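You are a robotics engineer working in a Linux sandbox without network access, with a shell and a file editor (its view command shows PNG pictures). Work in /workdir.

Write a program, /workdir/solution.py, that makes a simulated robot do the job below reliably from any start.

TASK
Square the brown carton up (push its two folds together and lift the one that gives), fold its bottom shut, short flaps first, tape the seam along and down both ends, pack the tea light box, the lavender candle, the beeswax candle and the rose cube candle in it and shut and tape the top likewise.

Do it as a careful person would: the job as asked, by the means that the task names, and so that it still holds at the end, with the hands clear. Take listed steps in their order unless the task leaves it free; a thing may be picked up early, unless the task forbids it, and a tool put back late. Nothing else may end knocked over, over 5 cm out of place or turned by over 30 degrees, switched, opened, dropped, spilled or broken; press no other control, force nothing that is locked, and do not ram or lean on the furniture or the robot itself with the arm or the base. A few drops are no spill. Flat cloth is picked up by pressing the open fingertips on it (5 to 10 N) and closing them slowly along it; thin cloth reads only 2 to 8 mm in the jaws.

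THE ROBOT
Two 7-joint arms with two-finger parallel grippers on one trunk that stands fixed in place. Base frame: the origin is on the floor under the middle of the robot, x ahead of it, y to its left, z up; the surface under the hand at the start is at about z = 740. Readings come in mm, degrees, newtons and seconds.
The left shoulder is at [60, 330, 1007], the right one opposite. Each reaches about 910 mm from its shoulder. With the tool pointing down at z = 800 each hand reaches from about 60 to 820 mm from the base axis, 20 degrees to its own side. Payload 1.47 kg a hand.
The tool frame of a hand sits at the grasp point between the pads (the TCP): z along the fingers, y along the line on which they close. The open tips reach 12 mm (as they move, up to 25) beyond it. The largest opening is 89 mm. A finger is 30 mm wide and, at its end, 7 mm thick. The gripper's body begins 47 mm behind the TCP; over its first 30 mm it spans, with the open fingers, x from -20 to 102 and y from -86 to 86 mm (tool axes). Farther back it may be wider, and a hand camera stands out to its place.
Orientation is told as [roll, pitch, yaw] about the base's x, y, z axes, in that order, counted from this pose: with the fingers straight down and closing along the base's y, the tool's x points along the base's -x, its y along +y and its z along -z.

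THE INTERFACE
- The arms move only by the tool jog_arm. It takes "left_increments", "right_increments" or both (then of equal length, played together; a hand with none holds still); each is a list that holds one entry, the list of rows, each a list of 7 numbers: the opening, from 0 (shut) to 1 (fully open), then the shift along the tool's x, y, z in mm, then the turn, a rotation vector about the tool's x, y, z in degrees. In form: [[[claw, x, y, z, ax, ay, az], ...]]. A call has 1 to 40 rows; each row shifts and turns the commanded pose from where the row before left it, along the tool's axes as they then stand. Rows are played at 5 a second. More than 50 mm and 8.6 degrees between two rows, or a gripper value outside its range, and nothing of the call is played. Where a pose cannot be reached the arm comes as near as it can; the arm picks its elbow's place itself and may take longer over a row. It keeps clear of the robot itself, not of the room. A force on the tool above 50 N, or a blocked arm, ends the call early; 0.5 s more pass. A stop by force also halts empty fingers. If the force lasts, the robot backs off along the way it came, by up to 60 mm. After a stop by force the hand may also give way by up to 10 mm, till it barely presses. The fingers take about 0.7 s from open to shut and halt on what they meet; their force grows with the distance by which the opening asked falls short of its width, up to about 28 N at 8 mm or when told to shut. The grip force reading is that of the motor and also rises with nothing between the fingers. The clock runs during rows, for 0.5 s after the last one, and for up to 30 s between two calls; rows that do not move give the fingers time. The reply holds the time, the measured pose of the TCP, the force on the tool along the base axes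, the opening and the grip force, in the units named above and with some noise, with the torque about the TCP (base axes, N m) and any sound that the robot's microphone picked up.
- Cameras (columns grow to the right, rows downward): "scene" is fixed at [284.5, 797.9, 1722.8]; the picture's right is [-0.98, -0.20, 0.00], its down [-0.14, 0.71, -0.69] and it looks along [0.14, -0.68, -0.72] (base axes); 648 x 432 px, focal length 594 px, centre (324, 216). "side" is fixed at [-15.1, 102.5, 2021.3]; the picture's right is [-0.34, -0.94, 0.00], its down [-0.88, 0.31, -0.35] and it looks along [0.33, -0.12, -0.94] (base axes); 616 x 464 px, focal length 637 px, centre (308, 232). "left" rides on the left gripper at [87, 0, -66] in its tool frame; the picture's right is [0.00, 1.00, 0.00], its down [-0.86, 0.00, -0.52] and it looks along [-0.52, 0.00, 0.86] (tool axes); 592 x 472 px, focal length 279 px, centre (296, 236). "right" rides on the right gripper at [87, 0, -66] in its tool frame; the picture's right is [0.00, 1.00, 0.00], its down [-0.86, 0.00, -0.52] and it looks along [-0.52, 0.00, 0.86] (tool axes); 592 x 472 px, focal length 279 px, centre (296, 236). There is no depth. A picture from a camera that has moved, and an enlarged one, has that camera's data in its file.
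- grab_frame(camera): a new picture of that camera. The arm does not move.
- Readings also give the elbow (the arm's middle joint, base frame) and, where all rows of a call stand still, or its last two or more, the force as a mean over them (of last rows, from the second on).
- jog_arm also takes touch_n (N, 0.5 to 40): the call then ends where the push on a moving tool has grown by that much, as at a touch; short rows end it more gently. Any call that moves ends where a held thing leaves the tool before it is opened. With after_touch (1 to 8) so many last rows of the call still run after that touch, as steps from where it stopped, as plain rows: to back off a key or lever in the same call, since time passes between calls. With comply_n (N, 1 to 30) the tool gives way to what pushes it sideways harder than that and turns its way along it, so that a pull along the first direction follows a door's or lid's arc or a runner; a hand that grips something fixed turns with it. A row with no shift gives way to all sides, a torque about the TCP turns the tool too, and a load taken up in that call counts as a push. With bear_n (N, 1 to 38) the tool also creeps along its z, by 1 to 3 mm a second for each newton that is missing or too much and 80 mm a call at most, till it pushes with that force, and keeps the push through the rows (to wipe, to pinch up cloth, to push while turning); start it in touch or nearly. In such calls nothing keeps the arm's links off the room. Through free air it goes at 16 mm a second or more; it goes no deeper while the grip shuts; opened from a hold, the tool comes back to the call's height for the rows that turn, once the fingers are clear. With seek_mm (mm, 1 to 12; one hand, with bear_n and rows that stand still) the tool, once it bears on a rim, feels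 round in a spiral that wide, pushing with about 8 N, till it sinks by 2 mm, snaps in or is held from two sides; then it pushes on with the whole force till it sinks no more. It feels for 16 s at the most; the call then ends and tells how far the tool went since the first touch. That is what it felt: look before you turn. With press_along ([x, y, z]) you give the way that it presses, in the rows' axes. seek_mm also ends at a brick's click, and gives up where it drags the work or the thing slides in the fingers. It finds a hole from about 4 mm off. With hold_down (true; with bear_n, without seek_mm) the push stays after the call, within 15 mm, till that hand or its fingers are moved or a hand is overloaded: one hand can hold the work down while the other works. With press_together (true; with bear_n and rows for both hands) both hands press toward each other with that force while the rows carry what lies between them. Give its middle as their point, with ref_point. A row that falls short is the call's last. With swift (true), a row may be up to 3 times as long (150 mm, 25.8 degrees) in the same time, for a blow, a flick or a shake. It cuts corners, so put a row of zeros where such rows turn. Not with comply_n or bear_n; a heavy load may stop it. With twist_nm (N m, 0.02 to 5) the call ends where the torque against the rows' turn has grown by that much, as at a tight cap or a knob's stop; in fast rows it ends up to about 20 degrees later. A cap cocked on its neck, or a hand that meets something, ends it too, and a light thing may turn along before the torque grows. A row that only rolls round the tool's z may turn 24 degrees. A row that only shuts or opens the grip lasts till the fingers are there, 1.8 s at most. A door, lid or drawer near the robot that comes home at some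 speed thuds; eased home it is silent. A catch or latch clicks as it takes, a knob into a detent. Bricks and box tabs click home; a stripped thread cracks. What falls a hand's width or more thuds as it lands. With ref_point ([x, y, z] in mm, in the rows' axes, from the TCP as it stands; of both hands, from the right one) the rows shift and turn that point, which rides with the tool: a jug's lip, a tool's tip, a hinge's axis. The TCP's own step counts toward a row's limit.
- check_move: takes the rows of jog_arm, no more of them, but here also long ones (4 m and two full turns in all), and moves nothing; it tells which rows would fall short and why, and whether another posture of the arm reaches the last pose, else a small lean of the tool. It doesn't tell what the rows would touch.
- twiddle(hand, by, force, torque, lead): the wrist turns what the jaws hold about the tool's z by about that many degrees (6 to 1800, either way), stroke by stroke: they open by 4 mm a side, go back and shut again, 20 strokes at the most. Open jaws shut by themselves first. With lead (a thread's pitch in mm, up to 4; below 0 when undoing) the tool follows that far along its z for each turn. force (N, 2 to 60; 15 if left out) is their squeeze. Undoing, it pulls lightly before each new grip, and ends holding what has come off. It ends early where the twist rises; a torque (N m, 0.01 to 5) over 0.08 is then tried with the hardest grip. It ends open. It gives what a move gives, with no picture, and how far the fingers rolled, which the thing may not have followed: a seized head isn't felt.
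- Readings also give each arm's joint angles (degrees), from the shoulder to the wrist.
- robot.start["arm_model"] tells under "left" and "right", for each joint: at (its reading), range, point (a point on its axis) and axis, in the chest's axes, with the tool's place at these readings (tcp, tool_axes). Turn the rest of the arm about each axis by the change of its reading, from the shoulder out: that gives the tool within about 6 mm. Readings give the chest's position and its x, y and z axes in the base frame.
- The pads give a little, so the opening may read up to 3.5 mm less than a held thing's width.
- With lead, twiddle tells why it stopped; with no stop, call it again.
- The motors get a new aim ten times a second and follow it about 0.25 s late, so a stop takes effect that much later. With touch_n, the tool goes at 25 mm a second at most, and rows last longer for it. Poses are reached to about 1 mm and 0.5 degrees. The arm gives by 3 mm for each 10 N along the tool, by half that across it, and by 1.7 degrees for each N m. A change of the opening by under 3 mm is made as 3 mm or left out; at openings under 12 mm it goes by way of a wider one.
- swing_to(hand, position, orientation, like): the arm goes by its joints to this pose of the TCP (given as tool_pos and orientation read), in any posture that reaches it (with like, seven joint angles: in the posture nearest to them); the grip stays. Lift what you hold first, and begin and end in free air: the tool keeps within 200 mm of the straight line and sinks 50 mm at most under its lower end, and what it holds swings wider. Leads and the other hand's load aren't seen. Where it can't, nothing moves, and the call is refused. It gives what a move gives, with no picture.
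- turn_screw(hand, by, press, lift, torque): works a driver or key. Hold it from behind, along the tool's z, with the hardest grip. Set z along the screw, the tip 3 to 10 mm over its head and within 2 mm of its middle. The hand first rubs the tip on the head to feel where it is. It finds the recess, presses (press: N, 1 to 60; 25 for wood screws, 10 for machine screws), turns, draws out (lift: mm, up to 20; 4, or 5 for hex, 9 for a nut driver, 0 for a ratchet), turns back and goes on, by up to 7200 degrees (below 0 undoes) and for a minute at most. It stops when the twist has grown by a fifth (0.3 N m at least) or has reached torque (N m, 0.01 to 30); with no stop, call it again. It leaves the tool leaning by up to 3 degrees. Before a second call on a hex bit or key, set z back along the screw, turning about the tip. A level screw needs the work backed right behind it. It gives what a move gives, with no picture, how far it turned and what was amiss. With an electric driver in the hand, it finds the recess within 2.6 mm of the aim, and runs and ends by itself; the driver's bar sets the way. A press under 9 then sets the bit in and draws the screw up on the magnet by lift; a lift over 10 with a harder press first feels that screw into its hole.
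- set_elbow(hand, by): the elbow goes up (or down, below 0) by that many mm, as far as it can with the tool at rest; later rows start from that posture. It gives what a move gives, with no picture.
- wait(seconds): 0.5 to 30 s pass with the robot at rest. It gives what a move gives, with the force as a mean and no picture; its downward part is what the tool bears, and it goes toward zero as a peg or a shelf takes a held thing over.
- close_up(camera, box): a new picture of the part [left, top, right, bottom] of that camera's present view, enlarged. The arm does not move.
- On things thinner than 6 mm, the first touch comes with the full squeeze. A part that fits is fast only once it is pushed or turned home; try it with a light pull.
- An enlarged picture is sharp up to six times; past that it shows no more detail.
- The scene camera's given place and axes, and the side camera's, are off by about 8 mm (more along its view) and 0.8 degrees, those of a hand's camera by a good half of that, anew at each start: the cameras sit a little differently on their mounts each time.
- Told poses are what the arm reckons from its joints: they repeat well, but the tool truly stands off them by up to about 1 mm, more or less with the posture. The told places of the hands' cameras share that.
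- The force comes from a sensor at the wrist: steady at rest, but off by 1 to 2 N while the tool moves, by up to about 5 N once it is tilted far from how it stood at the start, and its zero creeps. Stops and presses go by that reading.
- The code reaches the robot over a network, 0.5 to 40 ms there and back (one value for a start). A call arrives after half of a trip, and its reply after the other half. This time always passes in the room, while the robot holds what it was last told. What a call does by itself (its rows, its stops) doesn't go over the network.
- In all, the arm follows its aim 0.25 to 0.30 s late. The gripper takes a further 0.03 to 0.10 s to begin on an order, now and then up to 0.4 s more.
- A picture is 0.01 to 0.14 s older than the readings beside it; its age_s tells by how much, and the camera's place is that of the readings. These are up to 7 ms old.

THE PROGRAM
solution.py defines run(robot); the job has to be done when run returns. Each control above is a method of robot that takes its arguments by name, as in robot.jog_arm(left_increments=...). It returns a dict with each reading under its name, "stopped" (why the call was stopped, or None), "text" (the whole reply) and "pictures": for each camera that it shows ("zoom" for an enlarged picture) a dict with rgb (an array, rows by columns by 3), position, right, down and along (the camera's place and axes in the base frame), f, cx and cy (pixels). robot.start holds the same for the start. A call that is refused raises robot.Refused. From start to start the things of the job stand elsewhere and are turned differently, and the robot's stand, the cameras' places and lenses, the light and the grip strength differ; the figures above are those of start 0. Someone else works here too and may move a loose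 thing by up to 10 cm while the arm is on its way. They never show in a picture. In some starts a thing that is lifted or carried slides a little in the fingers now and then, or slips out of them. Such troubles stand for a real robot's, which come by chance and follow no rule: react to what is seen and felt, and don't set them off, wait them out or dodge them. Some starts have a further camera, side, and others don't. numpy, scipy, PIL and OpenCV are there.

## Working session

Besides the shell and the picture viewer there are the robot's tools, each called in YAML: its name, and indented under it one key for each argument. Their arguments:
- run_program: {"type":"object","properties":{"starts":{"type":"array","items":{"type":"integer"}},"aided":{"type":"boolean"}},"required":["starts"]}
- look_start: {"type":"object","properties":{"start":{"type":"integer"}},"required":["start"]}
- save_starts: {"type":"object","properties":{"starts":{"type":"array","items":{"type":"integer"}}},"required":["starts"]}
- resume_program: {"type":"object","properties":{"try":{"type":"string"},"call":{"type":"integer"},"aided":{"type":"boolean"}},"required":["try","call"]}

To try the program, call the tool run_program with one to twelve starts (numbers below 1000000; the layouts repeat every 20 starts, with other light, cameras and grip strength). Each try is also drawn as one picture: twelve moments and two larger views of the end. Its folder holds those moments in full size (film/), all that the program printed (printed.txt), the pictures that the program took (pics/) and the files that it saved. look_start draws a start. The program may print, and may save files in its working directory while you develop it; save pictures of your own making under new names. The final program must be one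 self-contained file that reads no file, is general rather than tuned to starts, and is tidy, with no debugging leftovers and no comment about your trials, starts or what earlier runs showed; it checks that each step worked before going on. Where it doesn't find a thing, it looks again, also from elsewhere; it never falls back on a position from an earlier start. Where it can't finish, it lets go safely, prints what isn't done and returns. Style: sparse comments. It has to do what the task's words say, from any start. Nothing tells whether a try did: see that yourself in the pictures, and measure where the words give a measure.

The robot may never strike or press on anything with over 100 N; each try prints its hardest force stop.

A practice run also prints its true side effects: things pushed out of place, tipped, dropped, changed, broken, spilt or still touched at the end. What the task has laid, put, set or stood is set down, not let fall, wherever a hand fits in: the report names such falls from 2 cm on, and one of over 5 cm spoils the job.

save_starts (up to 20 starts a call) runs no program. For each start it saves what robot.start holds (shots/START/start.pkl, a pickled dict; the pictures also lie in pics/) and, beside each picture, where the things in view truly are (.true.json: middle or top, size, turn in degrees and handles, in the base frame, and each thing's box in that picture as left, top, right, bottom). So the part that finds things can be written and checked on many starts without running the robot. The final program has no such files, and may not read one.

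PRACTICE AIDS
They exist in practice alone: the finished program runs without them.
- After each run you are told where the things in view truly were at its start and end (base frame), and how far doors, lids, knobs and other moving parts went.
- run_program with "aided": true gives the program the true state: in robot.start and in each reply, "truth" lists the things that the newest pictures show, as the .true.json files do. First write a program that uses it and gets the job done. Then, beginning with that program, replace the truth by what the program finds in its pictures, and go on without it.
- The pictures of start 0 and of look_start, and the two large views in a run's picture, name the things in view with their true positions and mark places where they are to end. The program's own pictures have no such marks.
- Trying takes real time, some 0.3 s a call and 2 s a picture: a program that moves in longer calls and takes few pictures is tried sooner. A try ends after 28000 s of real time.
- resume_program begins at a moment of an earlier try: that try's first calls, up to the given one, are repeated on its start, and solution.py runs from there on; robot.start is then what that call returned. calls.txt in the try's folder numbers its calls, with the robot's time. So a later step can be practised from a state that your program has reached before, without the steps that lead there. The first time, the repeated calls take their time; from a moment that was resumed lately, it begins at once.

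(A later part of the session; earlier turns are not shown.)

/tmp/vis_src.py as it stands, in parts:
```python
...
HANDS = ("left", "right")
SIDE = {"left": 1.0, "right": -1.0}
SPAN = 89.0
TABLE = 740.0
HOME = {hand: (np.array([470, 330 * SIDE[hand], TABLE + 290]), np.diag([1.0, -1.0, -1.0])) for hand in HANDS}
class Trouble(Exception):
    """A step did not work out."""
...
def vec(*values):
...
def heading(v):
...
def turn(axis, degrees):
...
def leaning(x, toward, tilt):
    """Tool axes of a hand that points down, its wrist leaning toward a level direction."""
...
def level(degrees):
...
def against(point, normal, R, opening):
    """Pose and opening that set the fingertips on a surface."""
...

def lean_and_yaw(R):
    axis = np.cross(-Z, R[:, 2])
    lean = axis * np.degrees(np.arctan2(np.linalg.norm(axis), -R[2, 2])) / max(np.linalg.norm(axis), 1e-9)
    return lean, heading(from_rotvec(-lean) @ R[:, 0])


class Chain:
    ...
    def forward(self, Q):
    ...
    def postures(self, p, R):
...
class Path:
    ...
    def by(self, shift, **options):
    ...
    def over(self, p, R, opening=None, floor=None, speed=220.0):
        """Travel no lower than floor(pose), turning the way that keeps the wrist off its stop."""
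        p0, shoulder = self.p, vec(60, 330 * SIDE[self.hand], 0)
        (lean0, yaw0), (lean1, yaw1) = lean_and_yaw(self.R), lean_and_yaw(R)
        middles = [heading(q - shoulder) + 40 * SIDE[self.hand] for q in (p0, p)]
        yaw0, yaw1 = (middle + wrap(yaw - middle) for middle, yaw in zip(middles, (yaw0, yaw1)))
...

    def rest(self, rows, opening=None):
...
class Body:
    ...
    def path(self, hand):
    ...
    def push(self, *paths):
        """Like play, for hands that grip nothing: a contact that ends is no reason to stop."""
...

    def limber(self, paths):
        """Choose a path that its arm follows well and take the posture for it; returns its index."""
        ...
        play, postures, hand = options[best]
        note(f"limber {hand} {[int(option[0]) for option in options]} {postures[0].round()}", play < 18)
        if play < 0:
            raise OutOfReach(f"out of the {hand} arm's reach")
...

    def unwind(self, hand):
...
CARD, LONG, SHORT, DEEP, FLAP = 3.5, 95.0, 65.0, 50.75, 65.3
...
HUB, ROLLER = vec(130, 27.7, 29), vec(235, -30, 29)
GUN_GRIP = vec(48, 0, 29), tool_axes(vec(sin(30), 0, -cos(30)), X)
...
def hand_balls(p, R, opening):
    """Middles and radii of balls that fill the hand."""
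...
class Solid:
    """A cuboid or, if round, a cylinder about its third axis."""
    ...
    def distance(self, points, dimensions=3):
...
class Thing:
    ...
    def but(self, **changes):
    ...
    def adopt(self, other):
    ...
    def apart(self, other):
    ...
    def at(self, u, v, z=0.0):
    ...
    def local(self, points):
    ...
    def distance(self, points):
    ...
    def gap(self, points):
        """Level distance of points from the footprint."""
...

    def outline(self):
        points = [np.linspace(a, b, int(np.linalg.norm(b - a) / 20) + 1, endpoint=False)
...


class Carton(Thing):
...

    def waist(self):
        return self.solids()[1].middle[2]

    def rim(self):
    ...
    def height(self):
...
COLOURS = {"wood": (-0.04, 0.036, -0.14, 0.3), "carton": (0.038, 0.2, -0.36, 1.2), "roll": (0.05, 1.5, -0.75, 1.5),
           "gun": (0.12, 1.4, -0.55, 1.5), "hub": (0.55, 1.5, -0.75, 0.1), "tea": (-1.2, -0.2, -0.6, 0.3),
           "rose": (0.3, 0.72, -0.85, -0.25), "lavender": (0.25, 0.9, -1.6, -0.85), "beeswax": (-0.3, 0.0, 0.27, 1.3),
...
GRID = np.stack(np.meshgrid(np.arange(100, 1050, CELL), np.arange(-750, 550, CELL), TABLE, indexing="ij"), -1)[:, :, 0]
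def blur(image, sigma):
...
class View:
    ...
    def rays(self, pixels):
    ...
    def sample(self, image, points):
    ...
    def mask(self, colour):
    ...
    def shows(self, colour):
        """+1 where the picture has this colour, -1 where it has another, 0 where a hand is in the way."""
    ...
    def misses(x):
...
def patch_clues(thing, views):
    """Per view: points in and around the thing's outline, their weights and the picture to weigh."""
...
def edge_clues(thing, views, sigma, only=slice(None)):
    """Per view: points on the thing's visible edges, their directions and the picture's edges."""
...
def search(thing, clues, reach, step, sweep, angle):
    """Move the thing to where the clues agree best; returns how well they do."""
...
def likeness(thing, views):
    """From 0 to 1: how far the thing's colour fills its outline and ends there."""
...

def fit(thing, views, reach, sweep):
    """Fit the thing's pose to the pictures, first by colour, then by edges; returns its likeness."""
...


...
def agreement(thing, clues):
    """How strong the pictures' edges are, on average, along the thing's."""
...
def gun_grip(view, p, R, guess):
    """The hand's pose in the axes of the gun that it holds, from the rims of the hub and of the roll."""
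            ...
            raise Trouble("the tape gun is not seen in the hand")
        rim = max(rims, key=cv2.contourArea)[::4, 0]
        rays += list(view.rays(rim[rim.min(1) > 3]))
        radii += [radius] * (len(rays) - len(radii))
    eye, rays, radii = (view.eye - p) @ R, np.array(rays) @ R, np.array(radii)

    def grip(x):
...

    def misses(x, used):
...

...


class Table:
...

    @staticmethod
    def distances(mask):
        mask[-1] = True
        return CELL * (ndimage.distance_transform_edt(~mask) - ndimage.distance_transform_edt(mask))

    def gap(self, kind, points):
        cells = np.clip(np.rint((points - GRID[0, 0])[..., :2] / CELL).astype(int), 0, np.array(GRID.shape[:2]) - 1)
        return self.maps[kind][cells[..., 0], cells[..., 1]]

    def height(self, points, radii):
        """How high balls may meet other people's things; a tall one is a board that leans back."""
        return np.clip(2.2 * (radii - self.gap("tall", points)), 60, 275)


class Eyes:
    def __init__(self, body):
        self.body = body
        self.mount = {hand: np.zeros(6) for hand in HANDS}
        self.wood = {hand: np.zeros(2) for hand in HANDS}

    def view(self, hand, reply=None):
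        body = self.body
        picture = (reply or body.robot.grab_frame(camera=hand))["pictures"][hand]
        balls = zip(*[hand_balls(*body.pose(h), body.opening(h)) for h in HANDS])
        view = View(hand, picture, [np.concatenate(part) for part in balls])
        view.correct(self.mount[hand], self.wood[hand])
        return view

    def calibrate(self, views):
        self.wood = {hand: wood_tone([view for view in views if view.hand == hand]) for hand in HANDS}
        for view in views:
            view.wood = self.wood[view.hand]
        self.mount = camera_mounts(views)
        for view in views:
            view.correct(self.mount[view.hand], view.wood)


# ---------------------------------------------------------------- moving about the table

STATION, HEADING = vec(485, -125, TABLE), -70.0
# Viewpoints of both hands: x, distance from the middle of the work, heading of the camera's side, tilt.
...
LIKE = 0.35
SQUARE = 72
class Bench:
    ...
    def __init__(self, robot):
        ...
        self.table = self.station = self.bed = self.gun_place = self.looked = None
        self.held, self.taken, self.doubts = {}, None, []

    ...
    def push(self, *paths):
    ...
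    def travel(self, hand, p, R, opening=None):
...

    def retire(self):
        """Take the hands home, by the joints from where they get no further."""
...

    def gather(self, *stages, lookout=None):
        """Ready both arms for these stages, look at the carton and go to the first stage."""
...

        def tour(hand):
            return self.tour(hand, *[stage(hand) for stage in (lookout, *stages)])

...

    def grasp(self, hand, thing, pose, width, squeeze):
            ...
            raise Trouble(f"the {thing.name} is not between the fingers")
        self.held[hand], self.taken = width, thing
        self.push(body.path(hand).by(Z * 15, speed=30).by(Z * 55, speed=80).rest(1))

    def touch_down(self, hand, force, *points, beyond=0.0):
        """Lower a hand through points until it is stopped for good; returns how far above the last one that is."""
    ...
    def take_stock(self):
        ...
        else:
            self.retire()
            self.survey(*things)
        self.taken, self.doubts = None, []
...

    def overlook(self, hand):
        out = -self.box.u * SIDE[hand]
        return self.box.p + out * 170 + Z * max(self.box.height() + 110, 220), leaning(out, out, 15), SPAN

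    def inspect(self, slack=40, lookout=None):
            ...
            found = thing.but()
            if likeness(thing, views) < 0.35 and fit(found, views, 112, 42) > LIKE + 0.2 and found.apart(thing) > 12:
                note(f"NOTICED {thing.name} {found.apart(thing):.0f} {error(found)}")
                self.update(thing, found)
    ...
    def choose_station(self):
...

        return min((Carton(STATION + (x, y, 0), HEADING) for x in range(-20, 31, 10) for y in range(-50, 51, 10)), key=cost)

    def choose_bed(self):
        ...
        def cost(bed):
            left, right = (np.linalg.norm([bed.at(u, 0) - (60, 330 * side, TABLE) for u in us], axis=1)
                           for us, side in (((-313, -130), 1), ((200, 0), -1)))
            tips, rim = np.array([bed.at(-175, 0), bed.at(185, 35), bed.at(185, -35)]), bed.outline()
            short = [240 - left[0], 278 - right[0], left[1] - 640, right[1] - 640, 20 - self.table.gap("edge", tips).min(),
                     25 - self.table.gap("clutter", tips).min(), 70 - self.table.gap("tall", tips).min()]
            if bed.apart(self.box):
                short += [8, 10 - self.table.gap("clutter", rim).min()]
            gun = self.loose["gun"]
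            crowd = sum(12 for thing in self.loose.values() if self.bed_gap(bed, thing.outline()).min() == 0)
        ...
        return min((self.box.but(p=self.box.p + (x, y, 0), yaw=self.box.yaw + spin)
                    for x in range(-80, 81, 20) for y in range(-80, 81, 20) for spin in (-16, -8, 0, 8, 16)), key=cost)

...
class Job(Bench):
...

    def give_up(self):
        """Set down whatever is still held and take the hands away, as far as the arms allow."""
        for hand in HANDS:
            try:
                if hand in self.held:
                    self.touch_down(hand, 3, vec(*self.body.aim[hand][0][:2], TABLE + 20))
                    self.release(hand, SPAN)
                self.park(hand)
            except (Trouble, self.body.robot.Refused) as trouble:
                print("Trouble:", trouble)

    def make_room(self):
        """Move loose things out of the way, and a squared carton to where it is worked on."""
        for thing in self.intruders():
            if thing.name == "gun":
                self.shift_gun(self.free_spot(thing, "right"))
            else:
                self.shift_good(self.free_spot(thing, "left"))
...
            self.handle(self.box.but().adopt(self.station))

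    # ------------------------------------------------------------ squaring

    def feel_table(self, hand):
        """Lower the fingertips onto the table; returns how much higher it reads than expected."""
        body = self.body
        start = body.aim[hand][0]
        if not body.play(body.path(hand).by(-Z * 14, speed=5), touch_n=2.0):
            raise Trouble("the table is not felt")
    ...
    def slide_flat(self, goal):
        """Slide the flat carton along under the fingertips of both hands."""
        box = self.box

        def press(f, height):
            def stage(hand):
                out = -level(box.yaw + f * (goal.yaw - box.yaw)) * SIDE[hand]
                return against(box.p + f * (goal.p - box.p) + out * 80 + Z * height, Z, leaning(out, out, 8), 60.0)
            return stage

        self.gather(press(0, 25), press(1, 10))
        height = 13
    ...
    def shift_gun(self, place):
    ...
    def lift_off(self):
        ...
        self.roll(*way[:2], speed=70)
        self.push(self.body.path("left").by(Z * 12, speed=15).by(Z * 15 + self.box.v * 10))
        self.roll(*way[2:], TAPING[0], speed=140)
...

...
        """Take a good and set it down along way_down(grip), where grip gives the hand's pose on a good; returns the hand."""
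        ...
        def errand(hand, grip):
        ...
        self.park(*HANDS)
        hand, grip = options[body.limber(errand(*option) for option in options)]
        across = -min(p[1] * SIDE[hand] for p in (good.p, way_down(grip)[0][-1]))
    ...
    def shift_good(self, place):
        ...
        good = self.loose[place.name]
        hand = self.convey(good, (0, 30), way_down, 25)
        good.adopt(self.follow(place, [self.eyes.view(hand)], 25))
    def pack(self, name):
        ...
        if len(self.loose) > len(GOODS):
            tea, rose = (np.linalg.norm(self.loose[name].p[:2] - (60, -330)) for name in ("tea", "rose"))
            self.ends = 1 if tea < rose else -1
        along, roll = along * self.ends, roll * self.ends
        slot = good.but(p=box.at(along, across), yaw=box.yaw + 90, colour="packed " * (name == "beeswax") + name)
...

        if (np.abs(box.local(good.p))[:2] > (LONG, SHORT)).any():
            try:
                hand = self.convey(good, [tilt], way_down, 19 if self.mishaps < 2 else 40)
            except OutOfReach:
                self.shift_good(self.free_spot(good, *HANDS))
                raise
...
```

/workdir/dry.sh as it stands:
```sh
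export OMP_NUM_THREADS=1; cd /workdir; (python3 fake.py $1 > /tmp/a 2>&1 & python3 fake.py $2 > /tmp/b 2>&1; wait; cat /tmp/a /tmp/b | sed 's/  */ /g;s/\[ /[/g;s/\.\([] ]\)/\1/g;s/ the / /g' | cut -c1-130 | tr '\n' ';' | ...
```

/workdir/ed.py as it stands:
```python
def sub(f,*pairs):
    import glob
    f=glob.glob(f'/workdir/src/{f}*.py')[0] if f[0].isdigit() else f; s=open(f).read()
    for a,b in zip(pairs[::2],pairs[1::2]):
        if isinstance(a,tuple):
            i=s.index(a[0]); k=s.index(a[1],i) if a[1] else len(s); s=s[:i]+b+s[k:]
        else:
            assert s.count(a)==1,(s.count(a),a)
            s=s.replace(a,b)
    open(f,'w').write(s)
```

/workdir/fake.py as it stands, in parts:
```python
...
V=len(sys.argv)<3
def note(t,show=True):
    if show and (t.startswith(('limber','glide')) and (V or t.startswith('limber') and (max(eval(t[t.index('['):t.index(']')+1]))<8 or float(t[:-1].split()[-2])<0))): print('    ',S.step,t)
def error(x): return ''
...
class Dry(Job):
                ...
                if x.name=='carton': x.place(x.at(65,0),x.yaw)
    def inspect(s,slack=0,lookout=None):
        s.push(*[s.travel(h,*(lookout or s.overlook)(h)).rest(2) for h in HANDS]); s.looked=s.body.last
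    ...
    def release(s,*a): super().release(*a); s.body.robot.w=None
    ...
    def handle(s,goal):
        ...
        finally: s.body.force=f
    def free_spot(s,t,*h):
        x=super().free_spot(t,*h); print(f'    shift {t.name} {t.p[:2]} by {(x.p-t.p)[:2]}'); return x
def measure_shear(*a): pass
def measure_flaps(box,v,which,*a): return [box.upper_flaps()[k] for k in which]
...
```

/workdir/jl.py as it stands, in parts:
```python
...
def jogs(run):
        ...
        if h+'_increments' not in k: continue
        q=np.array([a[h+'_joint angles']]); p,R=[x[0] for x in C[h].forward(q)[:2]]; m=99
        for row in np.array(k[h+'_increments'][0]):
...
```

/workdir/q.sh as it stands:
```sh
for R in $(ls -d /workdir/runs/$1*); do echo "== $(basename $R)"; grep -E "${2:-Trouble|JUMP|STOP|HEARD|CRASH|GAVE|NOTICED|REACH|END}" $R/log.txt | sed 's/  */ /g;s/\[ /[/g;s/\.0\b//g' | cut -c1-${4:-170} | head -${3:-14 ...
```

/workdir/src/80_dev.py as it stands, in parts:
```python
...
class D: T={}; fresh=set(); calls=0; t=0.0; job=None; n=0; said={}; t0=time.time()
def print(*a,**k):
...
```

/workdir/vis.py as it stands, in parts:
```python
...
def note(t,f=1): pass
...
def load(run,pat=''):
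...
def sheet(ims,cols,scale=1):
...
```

View /workdir/v/m.png

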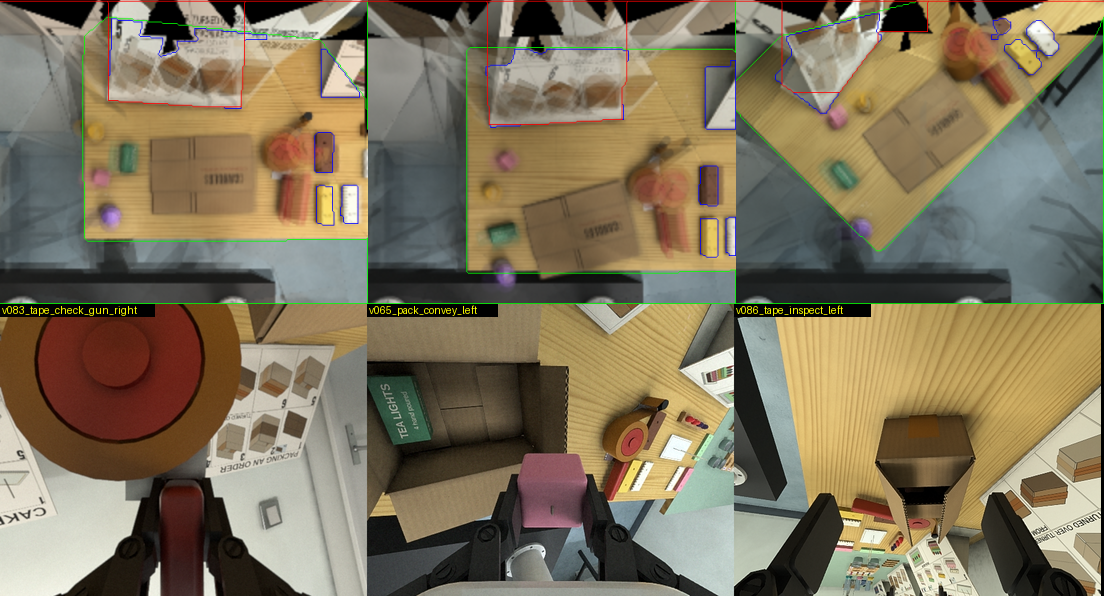

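```bash
cd /workdir && cat > t.py <<'E'
from jl import *
np.set_printoptions(precision=0)
for run in ('052_start4','055_start50','055_start53','055_start55'):
  for v in load(run,'tape_check_gun')[::2]+load(run,'v083_tape_check'):
    p,R,_=v.d['poses'][1]; at,A=vec(46,0,29),turn(Y,-2)@GUN_GRIP[1]; G=R@A.T; s=''
    for r in (26,46):
        P=np.array([[p+G@(HUB+Z*24+level(a)*r-at) for a in range(60,300,3)]]); t=v.sample(blur(v.tone,1),P)[0]; t=t[t[:,2]>1]-(*v.wood,0)
        s+=f' r{np.percentile(t[:,0],[3,97])*100} y{np.percentile(t[:,1],[3,97])*100} L{np.median(t[:,2]):.1f} |'
    print(run[-2:],v.name[:4],s.replace('. ',' ').replace('.]',']'))
def links(h,q):
    p,R,J,_=C[h].forward(q[None]); B,r=hand_balls(p[0],R[0],10); A=np.vstack([np.linspace(J[0,1],J[0,3],5),np.linspace(J[0,3],J[0,5],7)]); return np.vstack([B,A]),np.r_[r,np.full(12,50)]
for run in ('055_start50','055_start53','055_start55'):
  o=[]
  for n,name,k,b,w in jogs(run):
    (A,a),(B,c)=[links(h,vec(*b[h+'_joint angles'])) for h in HANDS]; D=cdist(A,B)-a[:,None]-c; i=np.unravel_index(D.argmin(),D.shape)
    o.append((int(D.min()),n,w[1:3],int(i[0]),int(i[1])))
  print(sorted(o)[:3])
E
python3 t.py; grep -h glide runs/055*/log.txt
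```

```text
t4 v030  r[ 73 101] y[-37 -23] L3.8 | r[10 13] y[ 5 39] L4.1 |
t4 v033  r[77 92] y[-40 -35] L4.0 | r[10 15] y[ 4 37] L4.2 |
50 v032  r[75 96] y[-31 -17] L3.7 | r[ 9 15] y[15 48] L4.0 |
50 v035  r[79 93] y[-38 -29] L4.0 | r[ 9 15] y[11 44] L4.2 |
53 v032  r[77 99] y[-35 -25] L4.0 | r[11 17] y[ 2 40] L4.3 |
53 v035  r[79 91] y[-41 -32] L4.2 | r[ 9 17] y[ 0 42] L4.4 |
53 v081  r[78 99] y[-32 -18] L3.9 | r[ 9 17] y[ 8 49] L4.2 |
53 v084  r[72 93] y[-43 -36] L4.3 | r[ 9 52] y[-7 43] L4.5 |
53 v097  r[77 99] y[-31 -18] L3.9 | r[ 9 18] y[ 7 50] L4.2 |
53 v100  r[80 97] y[-39 -28] L4.0 | r[ 8 17] y[ 4 51] L4.3 |
53 v083  r[77 96] y[-25  -8] L3.9 | r[ 7 19] y[ 5 58] L4.2 |
55 v042  r[ 83 100] y[-36 -19] L3.8 | r[ 8 15] y[11 45] L4.1 |
55 v045  r[78 95] y[-41 -33] L4.0 | r[ 8 15] y[-1 48] L4.3 |
[(25, 166, ['fold_long', 'both'], 9, 9), (25, 167, ['fold_long'], 9, 9), (40, 237, ['tape', 'run_seam'], 21, 30)]
[(21, 315, ['take_stock', 'retire'], 1, 15), (22, 317, ['take_stock', 'retire'], 0, 15), (23, 316, ['take_stock', 'retire'], 0, 15)]
[(24, 244, ['fold_long', 'both'], 9, 9), (24, 245, ['fold_long'], 9, 9), (41, 386, ['spread_long', 'gather'], 9, 9)]
 372 glide [ 64.8 -49.6 -59.3 118.2 -49.3  63.4  17. ] [101.8 -65.3 -44.7 112.9 104.9 -62.4  42.7] 22
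 351 glide [-87.9 -46.3  54.6 121.4  53.7  65.1 -37.1] [  81.1  -75.3  -55.4  129.8  -71.6   46.3 -150.7] 20
 943 glide [ 76.6 -56.  -55.6 119.7 -63.4  74.9  42.3] [  76.6  -76.   -63.3  137.3  -79.2   38.4 -147.3] 16
1157 glide [ 76.1 -55.8 -55.3 119.8 -63.   75.2  42.9] [  82.3  -76.7  -65.4  132.9  -80.    39.3 -149.4] 17
 502 glide [ 64.3 -51.4 -63.1 114.2 -46.9  63.8   4.5] [  80.7  -77.1  -52.3  133.7  -73.7   48.6 -146. ] 22
```

```bash
cd /workdir && python3 - <<'E'
from ed import sub
sub('10','(play > 10) & (np.abs(Q[:, 2]) < 95)]','(play > 10) & (np.abs(Q[:, 2]) < 95) & (Q[:, 5] > 0)]')
sub('25','''    x = least_squares(misses, np.zeros(4), loss="soft_l1", f_scale=0.5, args=(radii < 40,)).x
''','''    fits = [least_squares(misses, (0, 0, 0, tilt), loss="soft_l1", f_scale=0.5, args=(radii < 40,)).x for tilt in (0, -15, 15)]
    x = max(fits, key=lambda x: (np.abs(misses(x, radii > 0)) < 1).sum())
''','''    note(f"gun grip''','''    if on_rims[radii < 40].mean() < 0.75:
        raise Trouble("the tape gun sits askew in the hand")
    note(f"gun grip''')
E
cat > t.py <<'E'
from jl import *
import vis
np.set_printoptions(precision=1)
vis.note=lambda t,f=1:print(t,end=' ')
for v in load('055_start53','v08._tape_check_gun'):
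  for tl in (20,30,42):
    p,R,_=v.d['poses'][1]; at,A=gun_grip(v,p,R,(GUN_GRIP[0],leaning(X,-X,tl))); G=R@A.T; t=v.T['red tape gun']
  print('   ',G.T@(vec(*t['handles'][0])-p)+at-(0,0,29))
def links(h,q):
    p,R,J,_=C[h].forward(q[None]); return np.vstack([np.linspace(J[0,1],J[0,3],5),np.linspace(J[0,3],J[0,5],7),p[0]-R[0,:,2]*250])
for run in ('055_start50','055_start53','055_start55'):
  o=[]
  for n,name,k,b,w in jogs(run):
    D=cdist(*[links(h,vec(*b[h+'_joint angles'])) for h in HANDS]); i=np.unravel_index(D.argmin(),D.shape)
    o.append((int(D.min()),n,w[1:4],int(i[0]),int(i[1])))
  print(sorted(o)[:2])
E
python3 t.py; grep -h station runs/055_start5[35]/log.txt; sh q.sh 055_start53 '^ 9[3-6]' 8
```

```text
gun grip [46.7  0.4 28.8] 32.8 0.17 1.00 161 gun grip [46.7  0.4 28.8] 32.8 0.17 1.00 161 gun grip [46.7  0.4 28.7] 32.9 0.17 1.00 161     [-1.1 -0.2 -0.4]
  24 station [ 485. -125.] box [399.7 -51.9] -74
  24 station [ 465. -105.] box [ 437.8 -243.3] -85
== 055_start53
 930 see gun 0.65 2 err [0.6 -2. ] 0
 943 glide [76.6 -56. -55.6 119.7 -63.4 74.9 42.3] [76.6 -76. -63.3 137.3 -79.2 38.4 -147.3] 16
 955 gun grip [46.7 0.4 28.8] 32.8 0.17 1.00 161
 955 true grip resid [-1.1 1.3 -0.1] [array([-1.1, -0.2, -0.3])]
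 959 see carton 0.86 0 err [0.4 -1. ] 0.2Traceback (most recent call last):
  File "/workdir/t.py", line 7, in <module>
    p,R,_=v.d['poses'][1]; at,A=gun_grip(v,p,R,(GUN_GRIP[0],leaning(X,-X,tl))); G=R@A.T; t=v.T['red tape gun']
                                ~~~~~~~~^^^^^^^^^^^^^^^^^^^^^^^^^^^^^^^^^^^^^^
  File "/tmp/vis_src.py", line 793, in gun_grip
    raise Trouble("the tape gun sits askew in the hand")
vis.Trouble: the tape gun sits askew in the hand
```

```bash
cd /workdir && cat > t2.py <<'E'
from vis import *
ims=[]
for v in load('055_start53','v08[134]_tape_check_gun'):
    im=cv2.convertScaleAbs(v.rgb,alpha=1.8)
    for c,col in (('hub',(0,255,0)),('roll',(0,255,255))):
        m=cv2.morphologyEx(v.mask(c).astype(np.uint8), cv2.MORPH_OPEN, np.ones((5, 5)))
        cv2.drawContours(im,[max(cv2.findContours(m,0,1)[0],key=cv2.contourArea)],-1,col,2)
    ims.append(im[:330,:420])
sheet(ims,3,0.8)
E
python3 t2.py; sed -i '/^for v in load/,/handles/d' t.py; python3 t.py
```

```text
[(140, 237, ['tape', 'run_seam', 'lay'], 2, 11), (140, 238, ['tape', 'run_seam', 'lay'], 2, 11)]
[(203, 221, ['tape', 'run_seam', 'roll'], 2, 12), (204, 512, ['tape', 'run_seam', 'roll'], 7, 12)]
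[(170, 310, ['tape', 'run_seam', 'roll'], 2, 12), (174, 311, ['tape', 'run_seam', 'lay'], 2, 12)]
```

View /workdir/v/m.png

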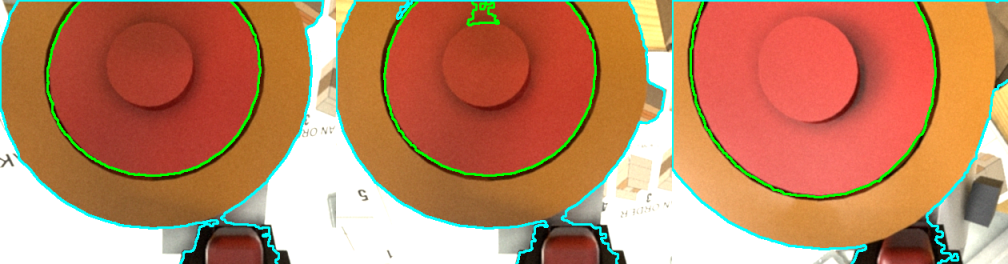

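```bash
cd /workdir && python3 - <<'E'
from ed import sub
sub('25',('        rim = max(rims','        radii +='),'''        rim = max(rims, key=cv2.contourArea)
        hull = cv2.convexHull(rim)
        rays += [view.rays(pixel) for pixel in rim[::4, 0].astype(float)
                 if pixel.min() > 3 and (colour == "roll" or cv2.pointPolygonTest(hull, pixel, True) < 2.5)]
''','"hub": (0.55, 1.5, -0.75, 0.1)','"hub": (0.52, 1.5, -0.75, 0.4)')
sub('10','def limber(self, paths):','def limber(self, paths, least=0):','if play < 0:','if play < least:','{postures[0].round()}", play < 18)','{postures[0].round()}".replace("-50, ", ""), play < 14)',
'SPAN = 89.0\n','SHOULDER = {hand: np.array([60, 330 * SIDE[hand], 1007]) for hand in HANDS}\nSPAN = 89.0\n',
'p0, shoulder = self.p, vec(60, 330 * SIDE[self.hand], 0)','p0, shoulder = self.p, SHOULDER[self.hand]',
'def lean_and_yaw','''def reach(hand, points):
    """Level distance from the hand's shoulder."""
    return np.linalg.norm((points - SHOULDER[hand])[..., :2], axis=-1)


def lean_and_yaw''')
sub('30','for y in range(-50, 51, 10)','for y in range(-50, 31, 10)',
'for stage in (lookout, *stages)]','for stage in (lookout, *stages, self.overlook)]',
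('    def retire(self)','    def gather'),'''    def retire(self, hand):
        """Take a hand home, by the joints from where it gets no further."""
        self.body.push(self.travel(hand, *HOME[hand]).rest(1))
        self.body.unwind(hand)

''','''            self.retire()
''','''            for hand in sorted(HANDS, key=lambda hand: -body.aim[hand][0][2]):
                self.retire(hand)
''',
'self.held[hand], self.taken = width, thing','self.held[hand], self.taken, self.taken_at = width, thing, (p, R)',
'self.held, self.taken, self.doubts = {}, None, []','self.held, self.taken, self.taken_at, self.doubts = {}, None, None, []',
('        return self.box.p + out * 170','    def inspect'),'''        p, R = self.box.p + out * 170 + Z * max(self.box.height() + 110, 220), leaning(out, out, 15)
        wrist = p - R[:, 2] * 270 - SHOULDER[hand]
        return p - level(heading(wrist)) * max(np.linalg.norm(wrist) - 650, 0), R, SPAN

''',
('            if likeness(thing, views) < 0.35 and','                note(f"NOTICED'),'''            if vacated(thing, views) and fit(found, views, 112, 42) > LIKE + 0.2 and found.apart(thing) > 12:
''',
('            left, right = (np.linalg.norm([bed.at','            if bed.apart(self.box):'),'''            tips, rim = np.array([bed.at(-175, 0), bed.at(185, 35), bed.at(185, -35)]), bed.outline()
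            short = [240 - reach("left", bed.at(-313, 0)), reach("left", bed.at(-130, 0)) - 640,
                     278 - reach("right", bed.at(200, 0)), reach("right", bed.at(230, 0)) - 630,
                     20 - self.table.gap("edge", tips).min(), 25 - self.table.gap("clutter", tips).min(),
                     70 - self.table.gap("tall", tips).min()]
''','for x in range(-80, 81, 20) for y in range(-80, 81, 20)','for x in range(-120, 121, 20) for y in range(-120, 121, 20)',
('    @staticmethod\n    def bed_gap',None),'''    @staticmethod
    def bed_gap(bed, points):
        return bed.zone_gap(points, (-185, 0, 80, 110), (180, 0, 54, 140), (0, 0, 332, 244))

    @staticmethod
    def work_gap(station, name, points):
        if name == "gun":
            return station.zone_gap(points, (0, 0, 370, 250))
        return station.zone_gap(points, (0, 0, 250, 336), (-130, 35, 80, 250), (130, -30, 80, 230))

    def keep_out(self, name, points):
        """Distance of points of a loose thing from where the hands and the carton have to go next."""
        gaps = [np.maximum(self.box.gap(points) - 6, 0)]
        if self.box.shear < SQUARE:
            gaps.append(self.bed_gap(self.bed, points))
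        elif self.box.apart(self.station) > 25 and name != "gun":
            gaps.append(self.station.zone_gap(points, (0, 0, 250, 270)))
        else:
            gaps.append(self.work_gap(self.station, name, points))
        if name == "gun":
            gaps.append(np.maximum(reach("right", points) - 285, 0))
        return np.min(gaps, 0)

    def intruders(self):
        return [thing for name, thing in self.loose.items()
                if not self.box.contains(thing) and self.keep_out(name, thing.outline()).min() == 0]

    def free_spot(self, thing, *teams):
        """The thing as it would lie at the nearest place that is out of the way and handy for one team of hands."""
        gun = thing.name == "gun"
        places = GRID[::2, ::2].reshape(-1, 3)
        places = places[np.linalg.norm(places - thing.p, axis=1) < (160 if gun else 600)]
        least, wanted = ((6, 0, 8, -40, 15, 20), (12, 12, 20, 0, 30, 50)) if gun else ((6, 0, 14, 2, 20, 35), (15, 15, 40, 25, 40, 80))
        strain = np.min([np.max([np.maximum(np.abs(reach(hand, places) - 490), reach(hand, thing.p) * (len(team) == 1) - 530)
                                 for hand in team], 0) for team in teams], 0)
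        options = []
        for spin in (0, 90) if thing.name == "tea" else (0,):
            points = thing.but(yaw=thing.yaw + spin).outline() + (places - thing.p)[:, None]
            others = np.min([other.gap(points) - 25 * (other.name == "gun")
                             for other in (self.box, *self.loose.values()) if other is not thing], 0)
            gaps = [self.keep_out(thing.name, points), self.work_gap(self.station, thing.name, points), others]
            gaps = np.min(gaps + [self.table.gap(kind, points) for kind in ("edge", "clutter", "tall")], 2).T
            cost = np.linalg.norm(places - thing.p, axis=1) / 2 + spin + 3 * np.maximum(wanted - gaps, 0).sum(1)
            cost += 300 * (gaps[:, 1] < 5) + 4 * np.maximum(strain - 140, 0)
            cost[(gaps < least).any(1) | (strain > 260)] = np.inf
            options.append((cost.min(), spin, places[cost.argmin()]))
        cost, spin, p = min(options)
        if np.isinf(cost):
            raise Trouble(f"there is no room for the {thing.name}")
        note(f"spot {thing.name} {thing.p[:2].round()} -> {p[:2]} {spin} {cost:.0f}")
        return thing.but(p=p, yaw=thing.yaw + spin)
''')
sub('20','    def outline(self):','''    def zone_gap(self, points, *zones):
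        """Level distance of points from rectangles (middle and size) in the thing's axes."""
        return np.min([Solid((u, v, 0), (*size, 0)).distance(self.local(points), 2) for u, v, *size in zones], 0)

    def outline(self):''','    def waist(self):','''    def contains(self, thing):
        return self.pitch == -270 and (np.abs(self.local(thing.p))[:2] < (LONG, SHORT)).all()

    def waist(self):''')
sub('25','def fit(thing','''def vacated(thing, views):
    """Whether a picture shows bare wood where the thing should be."""
    return likeness(thing, views) < 0.3 and any(
        view.sample(view.shows("wood"), (thing.p + points[weights > 0] @ thing.axes.T)[None]).mean() > 0.3
        for view, points, weights, _ in patch_clues(thing, views))


def fit(thing''')
sub('40',('    def give_up','    # ----'),'''    def give_up(self):
        """Put back whatever is still held and take the hands away, as far as the arms allow."""
        for hand in sorted(HANDS, key=lambda hand: hand in self.held):
            try:
                if hand in self.held:
                    p, R = self.taken_at
                    self.push(self.body.path(hand).over(p + Z * 60, R, floor=lambda *pose: TABLE + 420, speed=120))
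                    self.touch_down(hand, 3, p, beyond=7)
                    self.release(hand, self.held[hand] + 20)
                self.retire(hand)
            except (Trouble, self.body.robot.Refused) as trouble:
                print("Trouble:", trouble)

    def clear_away(self):
        for thing in self.intruders():
            if thing.name == "gun":
                self.shift_gun(self.free_spot(thing, ["right"]))
            else:
                self.shift_good(self.free_spot(thing, ["left"], ["right"]))

    def make_room(self):
        """Move loose things out of the way, and a squared carton to where it is worked on."""
        self.clear_away()
        if self.box.shear >= SQUARE and self.box.apart(self.station) > 25:
            self.handle(self.box.but().adopt(self.station))
            self.clear_away()

''',
'''        box = self.box

        def press(f, height):
            def stage(hand):
                out = -level(box.yaw + f * (goal.yaw - box.yaw)) * SIDE[hand]
                return against(box.p + f * (goal.p - box.p) + out * 80 + Z * height, Z, leaning(out, out, 8), 60.0)
''','''        box = self.box
        inset = np.clip(reach("right", box.at(115, 0)) - 590, 0, 50)

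        def press(f, height):
            def stage(hand):
                out = -level(box.yaw + f * (goal.yaw - box.yaw)) * SIDE[hand]
                point = box.p + f * (goal.p - box.p) + out * (80 + inset * SIDE[hand]) + Z * height
                return against(point, Z, leaning(out, out, 8), 60.0)
''',
'''self.push(self.body.path("left").by(Z * 12, speed=15)''','''self.body.push(self.body.path("left").by(Z * 12, speed=15)''',
'def convey(self, good, tilts, way_down, leeway):','def convey(self, good, tilts, way_down, leeway, play):','for option in options)]','for option in options), play)]','body.limber(errand(*option)','body.limber((errand(*option)',
'way_down, 25)','way_down, 25, 0)','else 40)','else 40, 5 + self.mishaps)','self.free_spot(good, *HANDS)','self.free_spot(good, HANDS)',
'if (np.abs(box.local(good.p))[:2] > (LONG, SHORT)).any():','if not box.contains(good):',
('            tea, rose = (np','        along, roll = along'),'''            self.ends = 1 if reach("right", self.loose["tea"].p) < reach("right", self.loose["rose"].p) else -1
''')
sub('fake.py',('    def free_spot','def measure_shear'),'',"def note(t,show=True):","def note(t,show=True):\n    if t.startswith('spot'): print('   ',t[5:])")
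E
cat > t.py <<'E'
from vis import *
import vis
for v in load('055_start53','v08._tape_check_gun'):
    vis.note=lambda t,f=1:print(t); p,R,_=v.d['poses'][1]; gun_grip(v,p,R,GUN_GRIP)
for run in ('052_start4','055_start53','055_start55'):
  for v in load(run,'pack_convey')[:4]:
    o=[]
    for d in ((0,0),(30,0),(0,30),(-20,-20)):
        b=v.box.but(p=v.box.at(*d)); search(b,edge_clues(b,[v],1.5),4.5,1.5,1,1); o.append(int(100*agreement(b,edge_clues(b,[v],1.0))))
    print(o,end=' ')
E
python3 t.py; sh dry.sh "11 18 16" "10 13 15"
```

```text
gun grip [46.6  0.5 29.7] 32.1 0.23 1.00 163
gun grip [46.9  0.5 29.5] 32.6 0.20 1.00 157
gun grip [49.3  0.9 35.2] 21.1 0.25 1.00 112
gun grip [57.4  1.8 35.8] -5.6 0.27 1.00 52
[11, 6, 1, 0] [15, 11, 2, 2] [14, 9, 1, 0] [20, 9, 4, 2] [10, 6, 1, 0] [13, 9, 2, 1] [13, 8, 2, 1] [18, 7, 3, 2] [9, 6, 1, 0] [12, 10, 2, 1] [12, 9, 2, 1] [12, 9, 1, 1] 
== 11; gun [430 -483] -> [490 -500] 0 31; tea [550 0] -> [600 10] 0 385; station [485 -135] box [500 -233] -88.0; tea [600 10] -> [490 -390] 0 207; turn its bottom up limber left [-50] [-1 -13 1 121 0 73 -0]; TROUBLE turn its bottom up out of left arm's reach; done 168s cpu 9;
== 18; gun [340 -512] -> [370 -550] 0 24; tea [323 -23] -> [290 20] 0 63; station [465 -125] box [330 -267] -75.0; rose [542 -35] -> [560 -320] 0 143; beeswax [447 11] -> [370 60] 0 116; done 1066s cpu 22;
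== 16; station [505 -95] box [632 -191] -52.0 [-40 0 0] -68.0; tea [499 59] -> [510 140] 0 41; pack beeswax limber right [-6, -50] [1 -13 -0 120 -0 73 0]; beeswax [715 -6] -> [490 120] 0 146; done 969s cpu 21;
== 10; gun [387 -455] -> [380 -470] 0 36; beeswax [553 54] -> [520 120] 0 37; station [465 -125] box [534 -176] -95.0; done 992s cpu 20;
== 13; gun [355 -303] -> [440 -360] 0 158; station [485 -125] box [401 -52] -74.0; done 975s cpu 19;
== 15; gun [339 -506] -> [360 -520] 0 13; tea [425 33] -> [410 90] 0 73; station [465 -105] box [439 -243] -85.0 [0 40 0] -85.0; rose [598 -143] -> [570 -350] 0 104; beeswax [532 42] -> [600 100] 0 85; lavender [314 24] -> [300 60] 0 23; done 1111s cpu 22;
```

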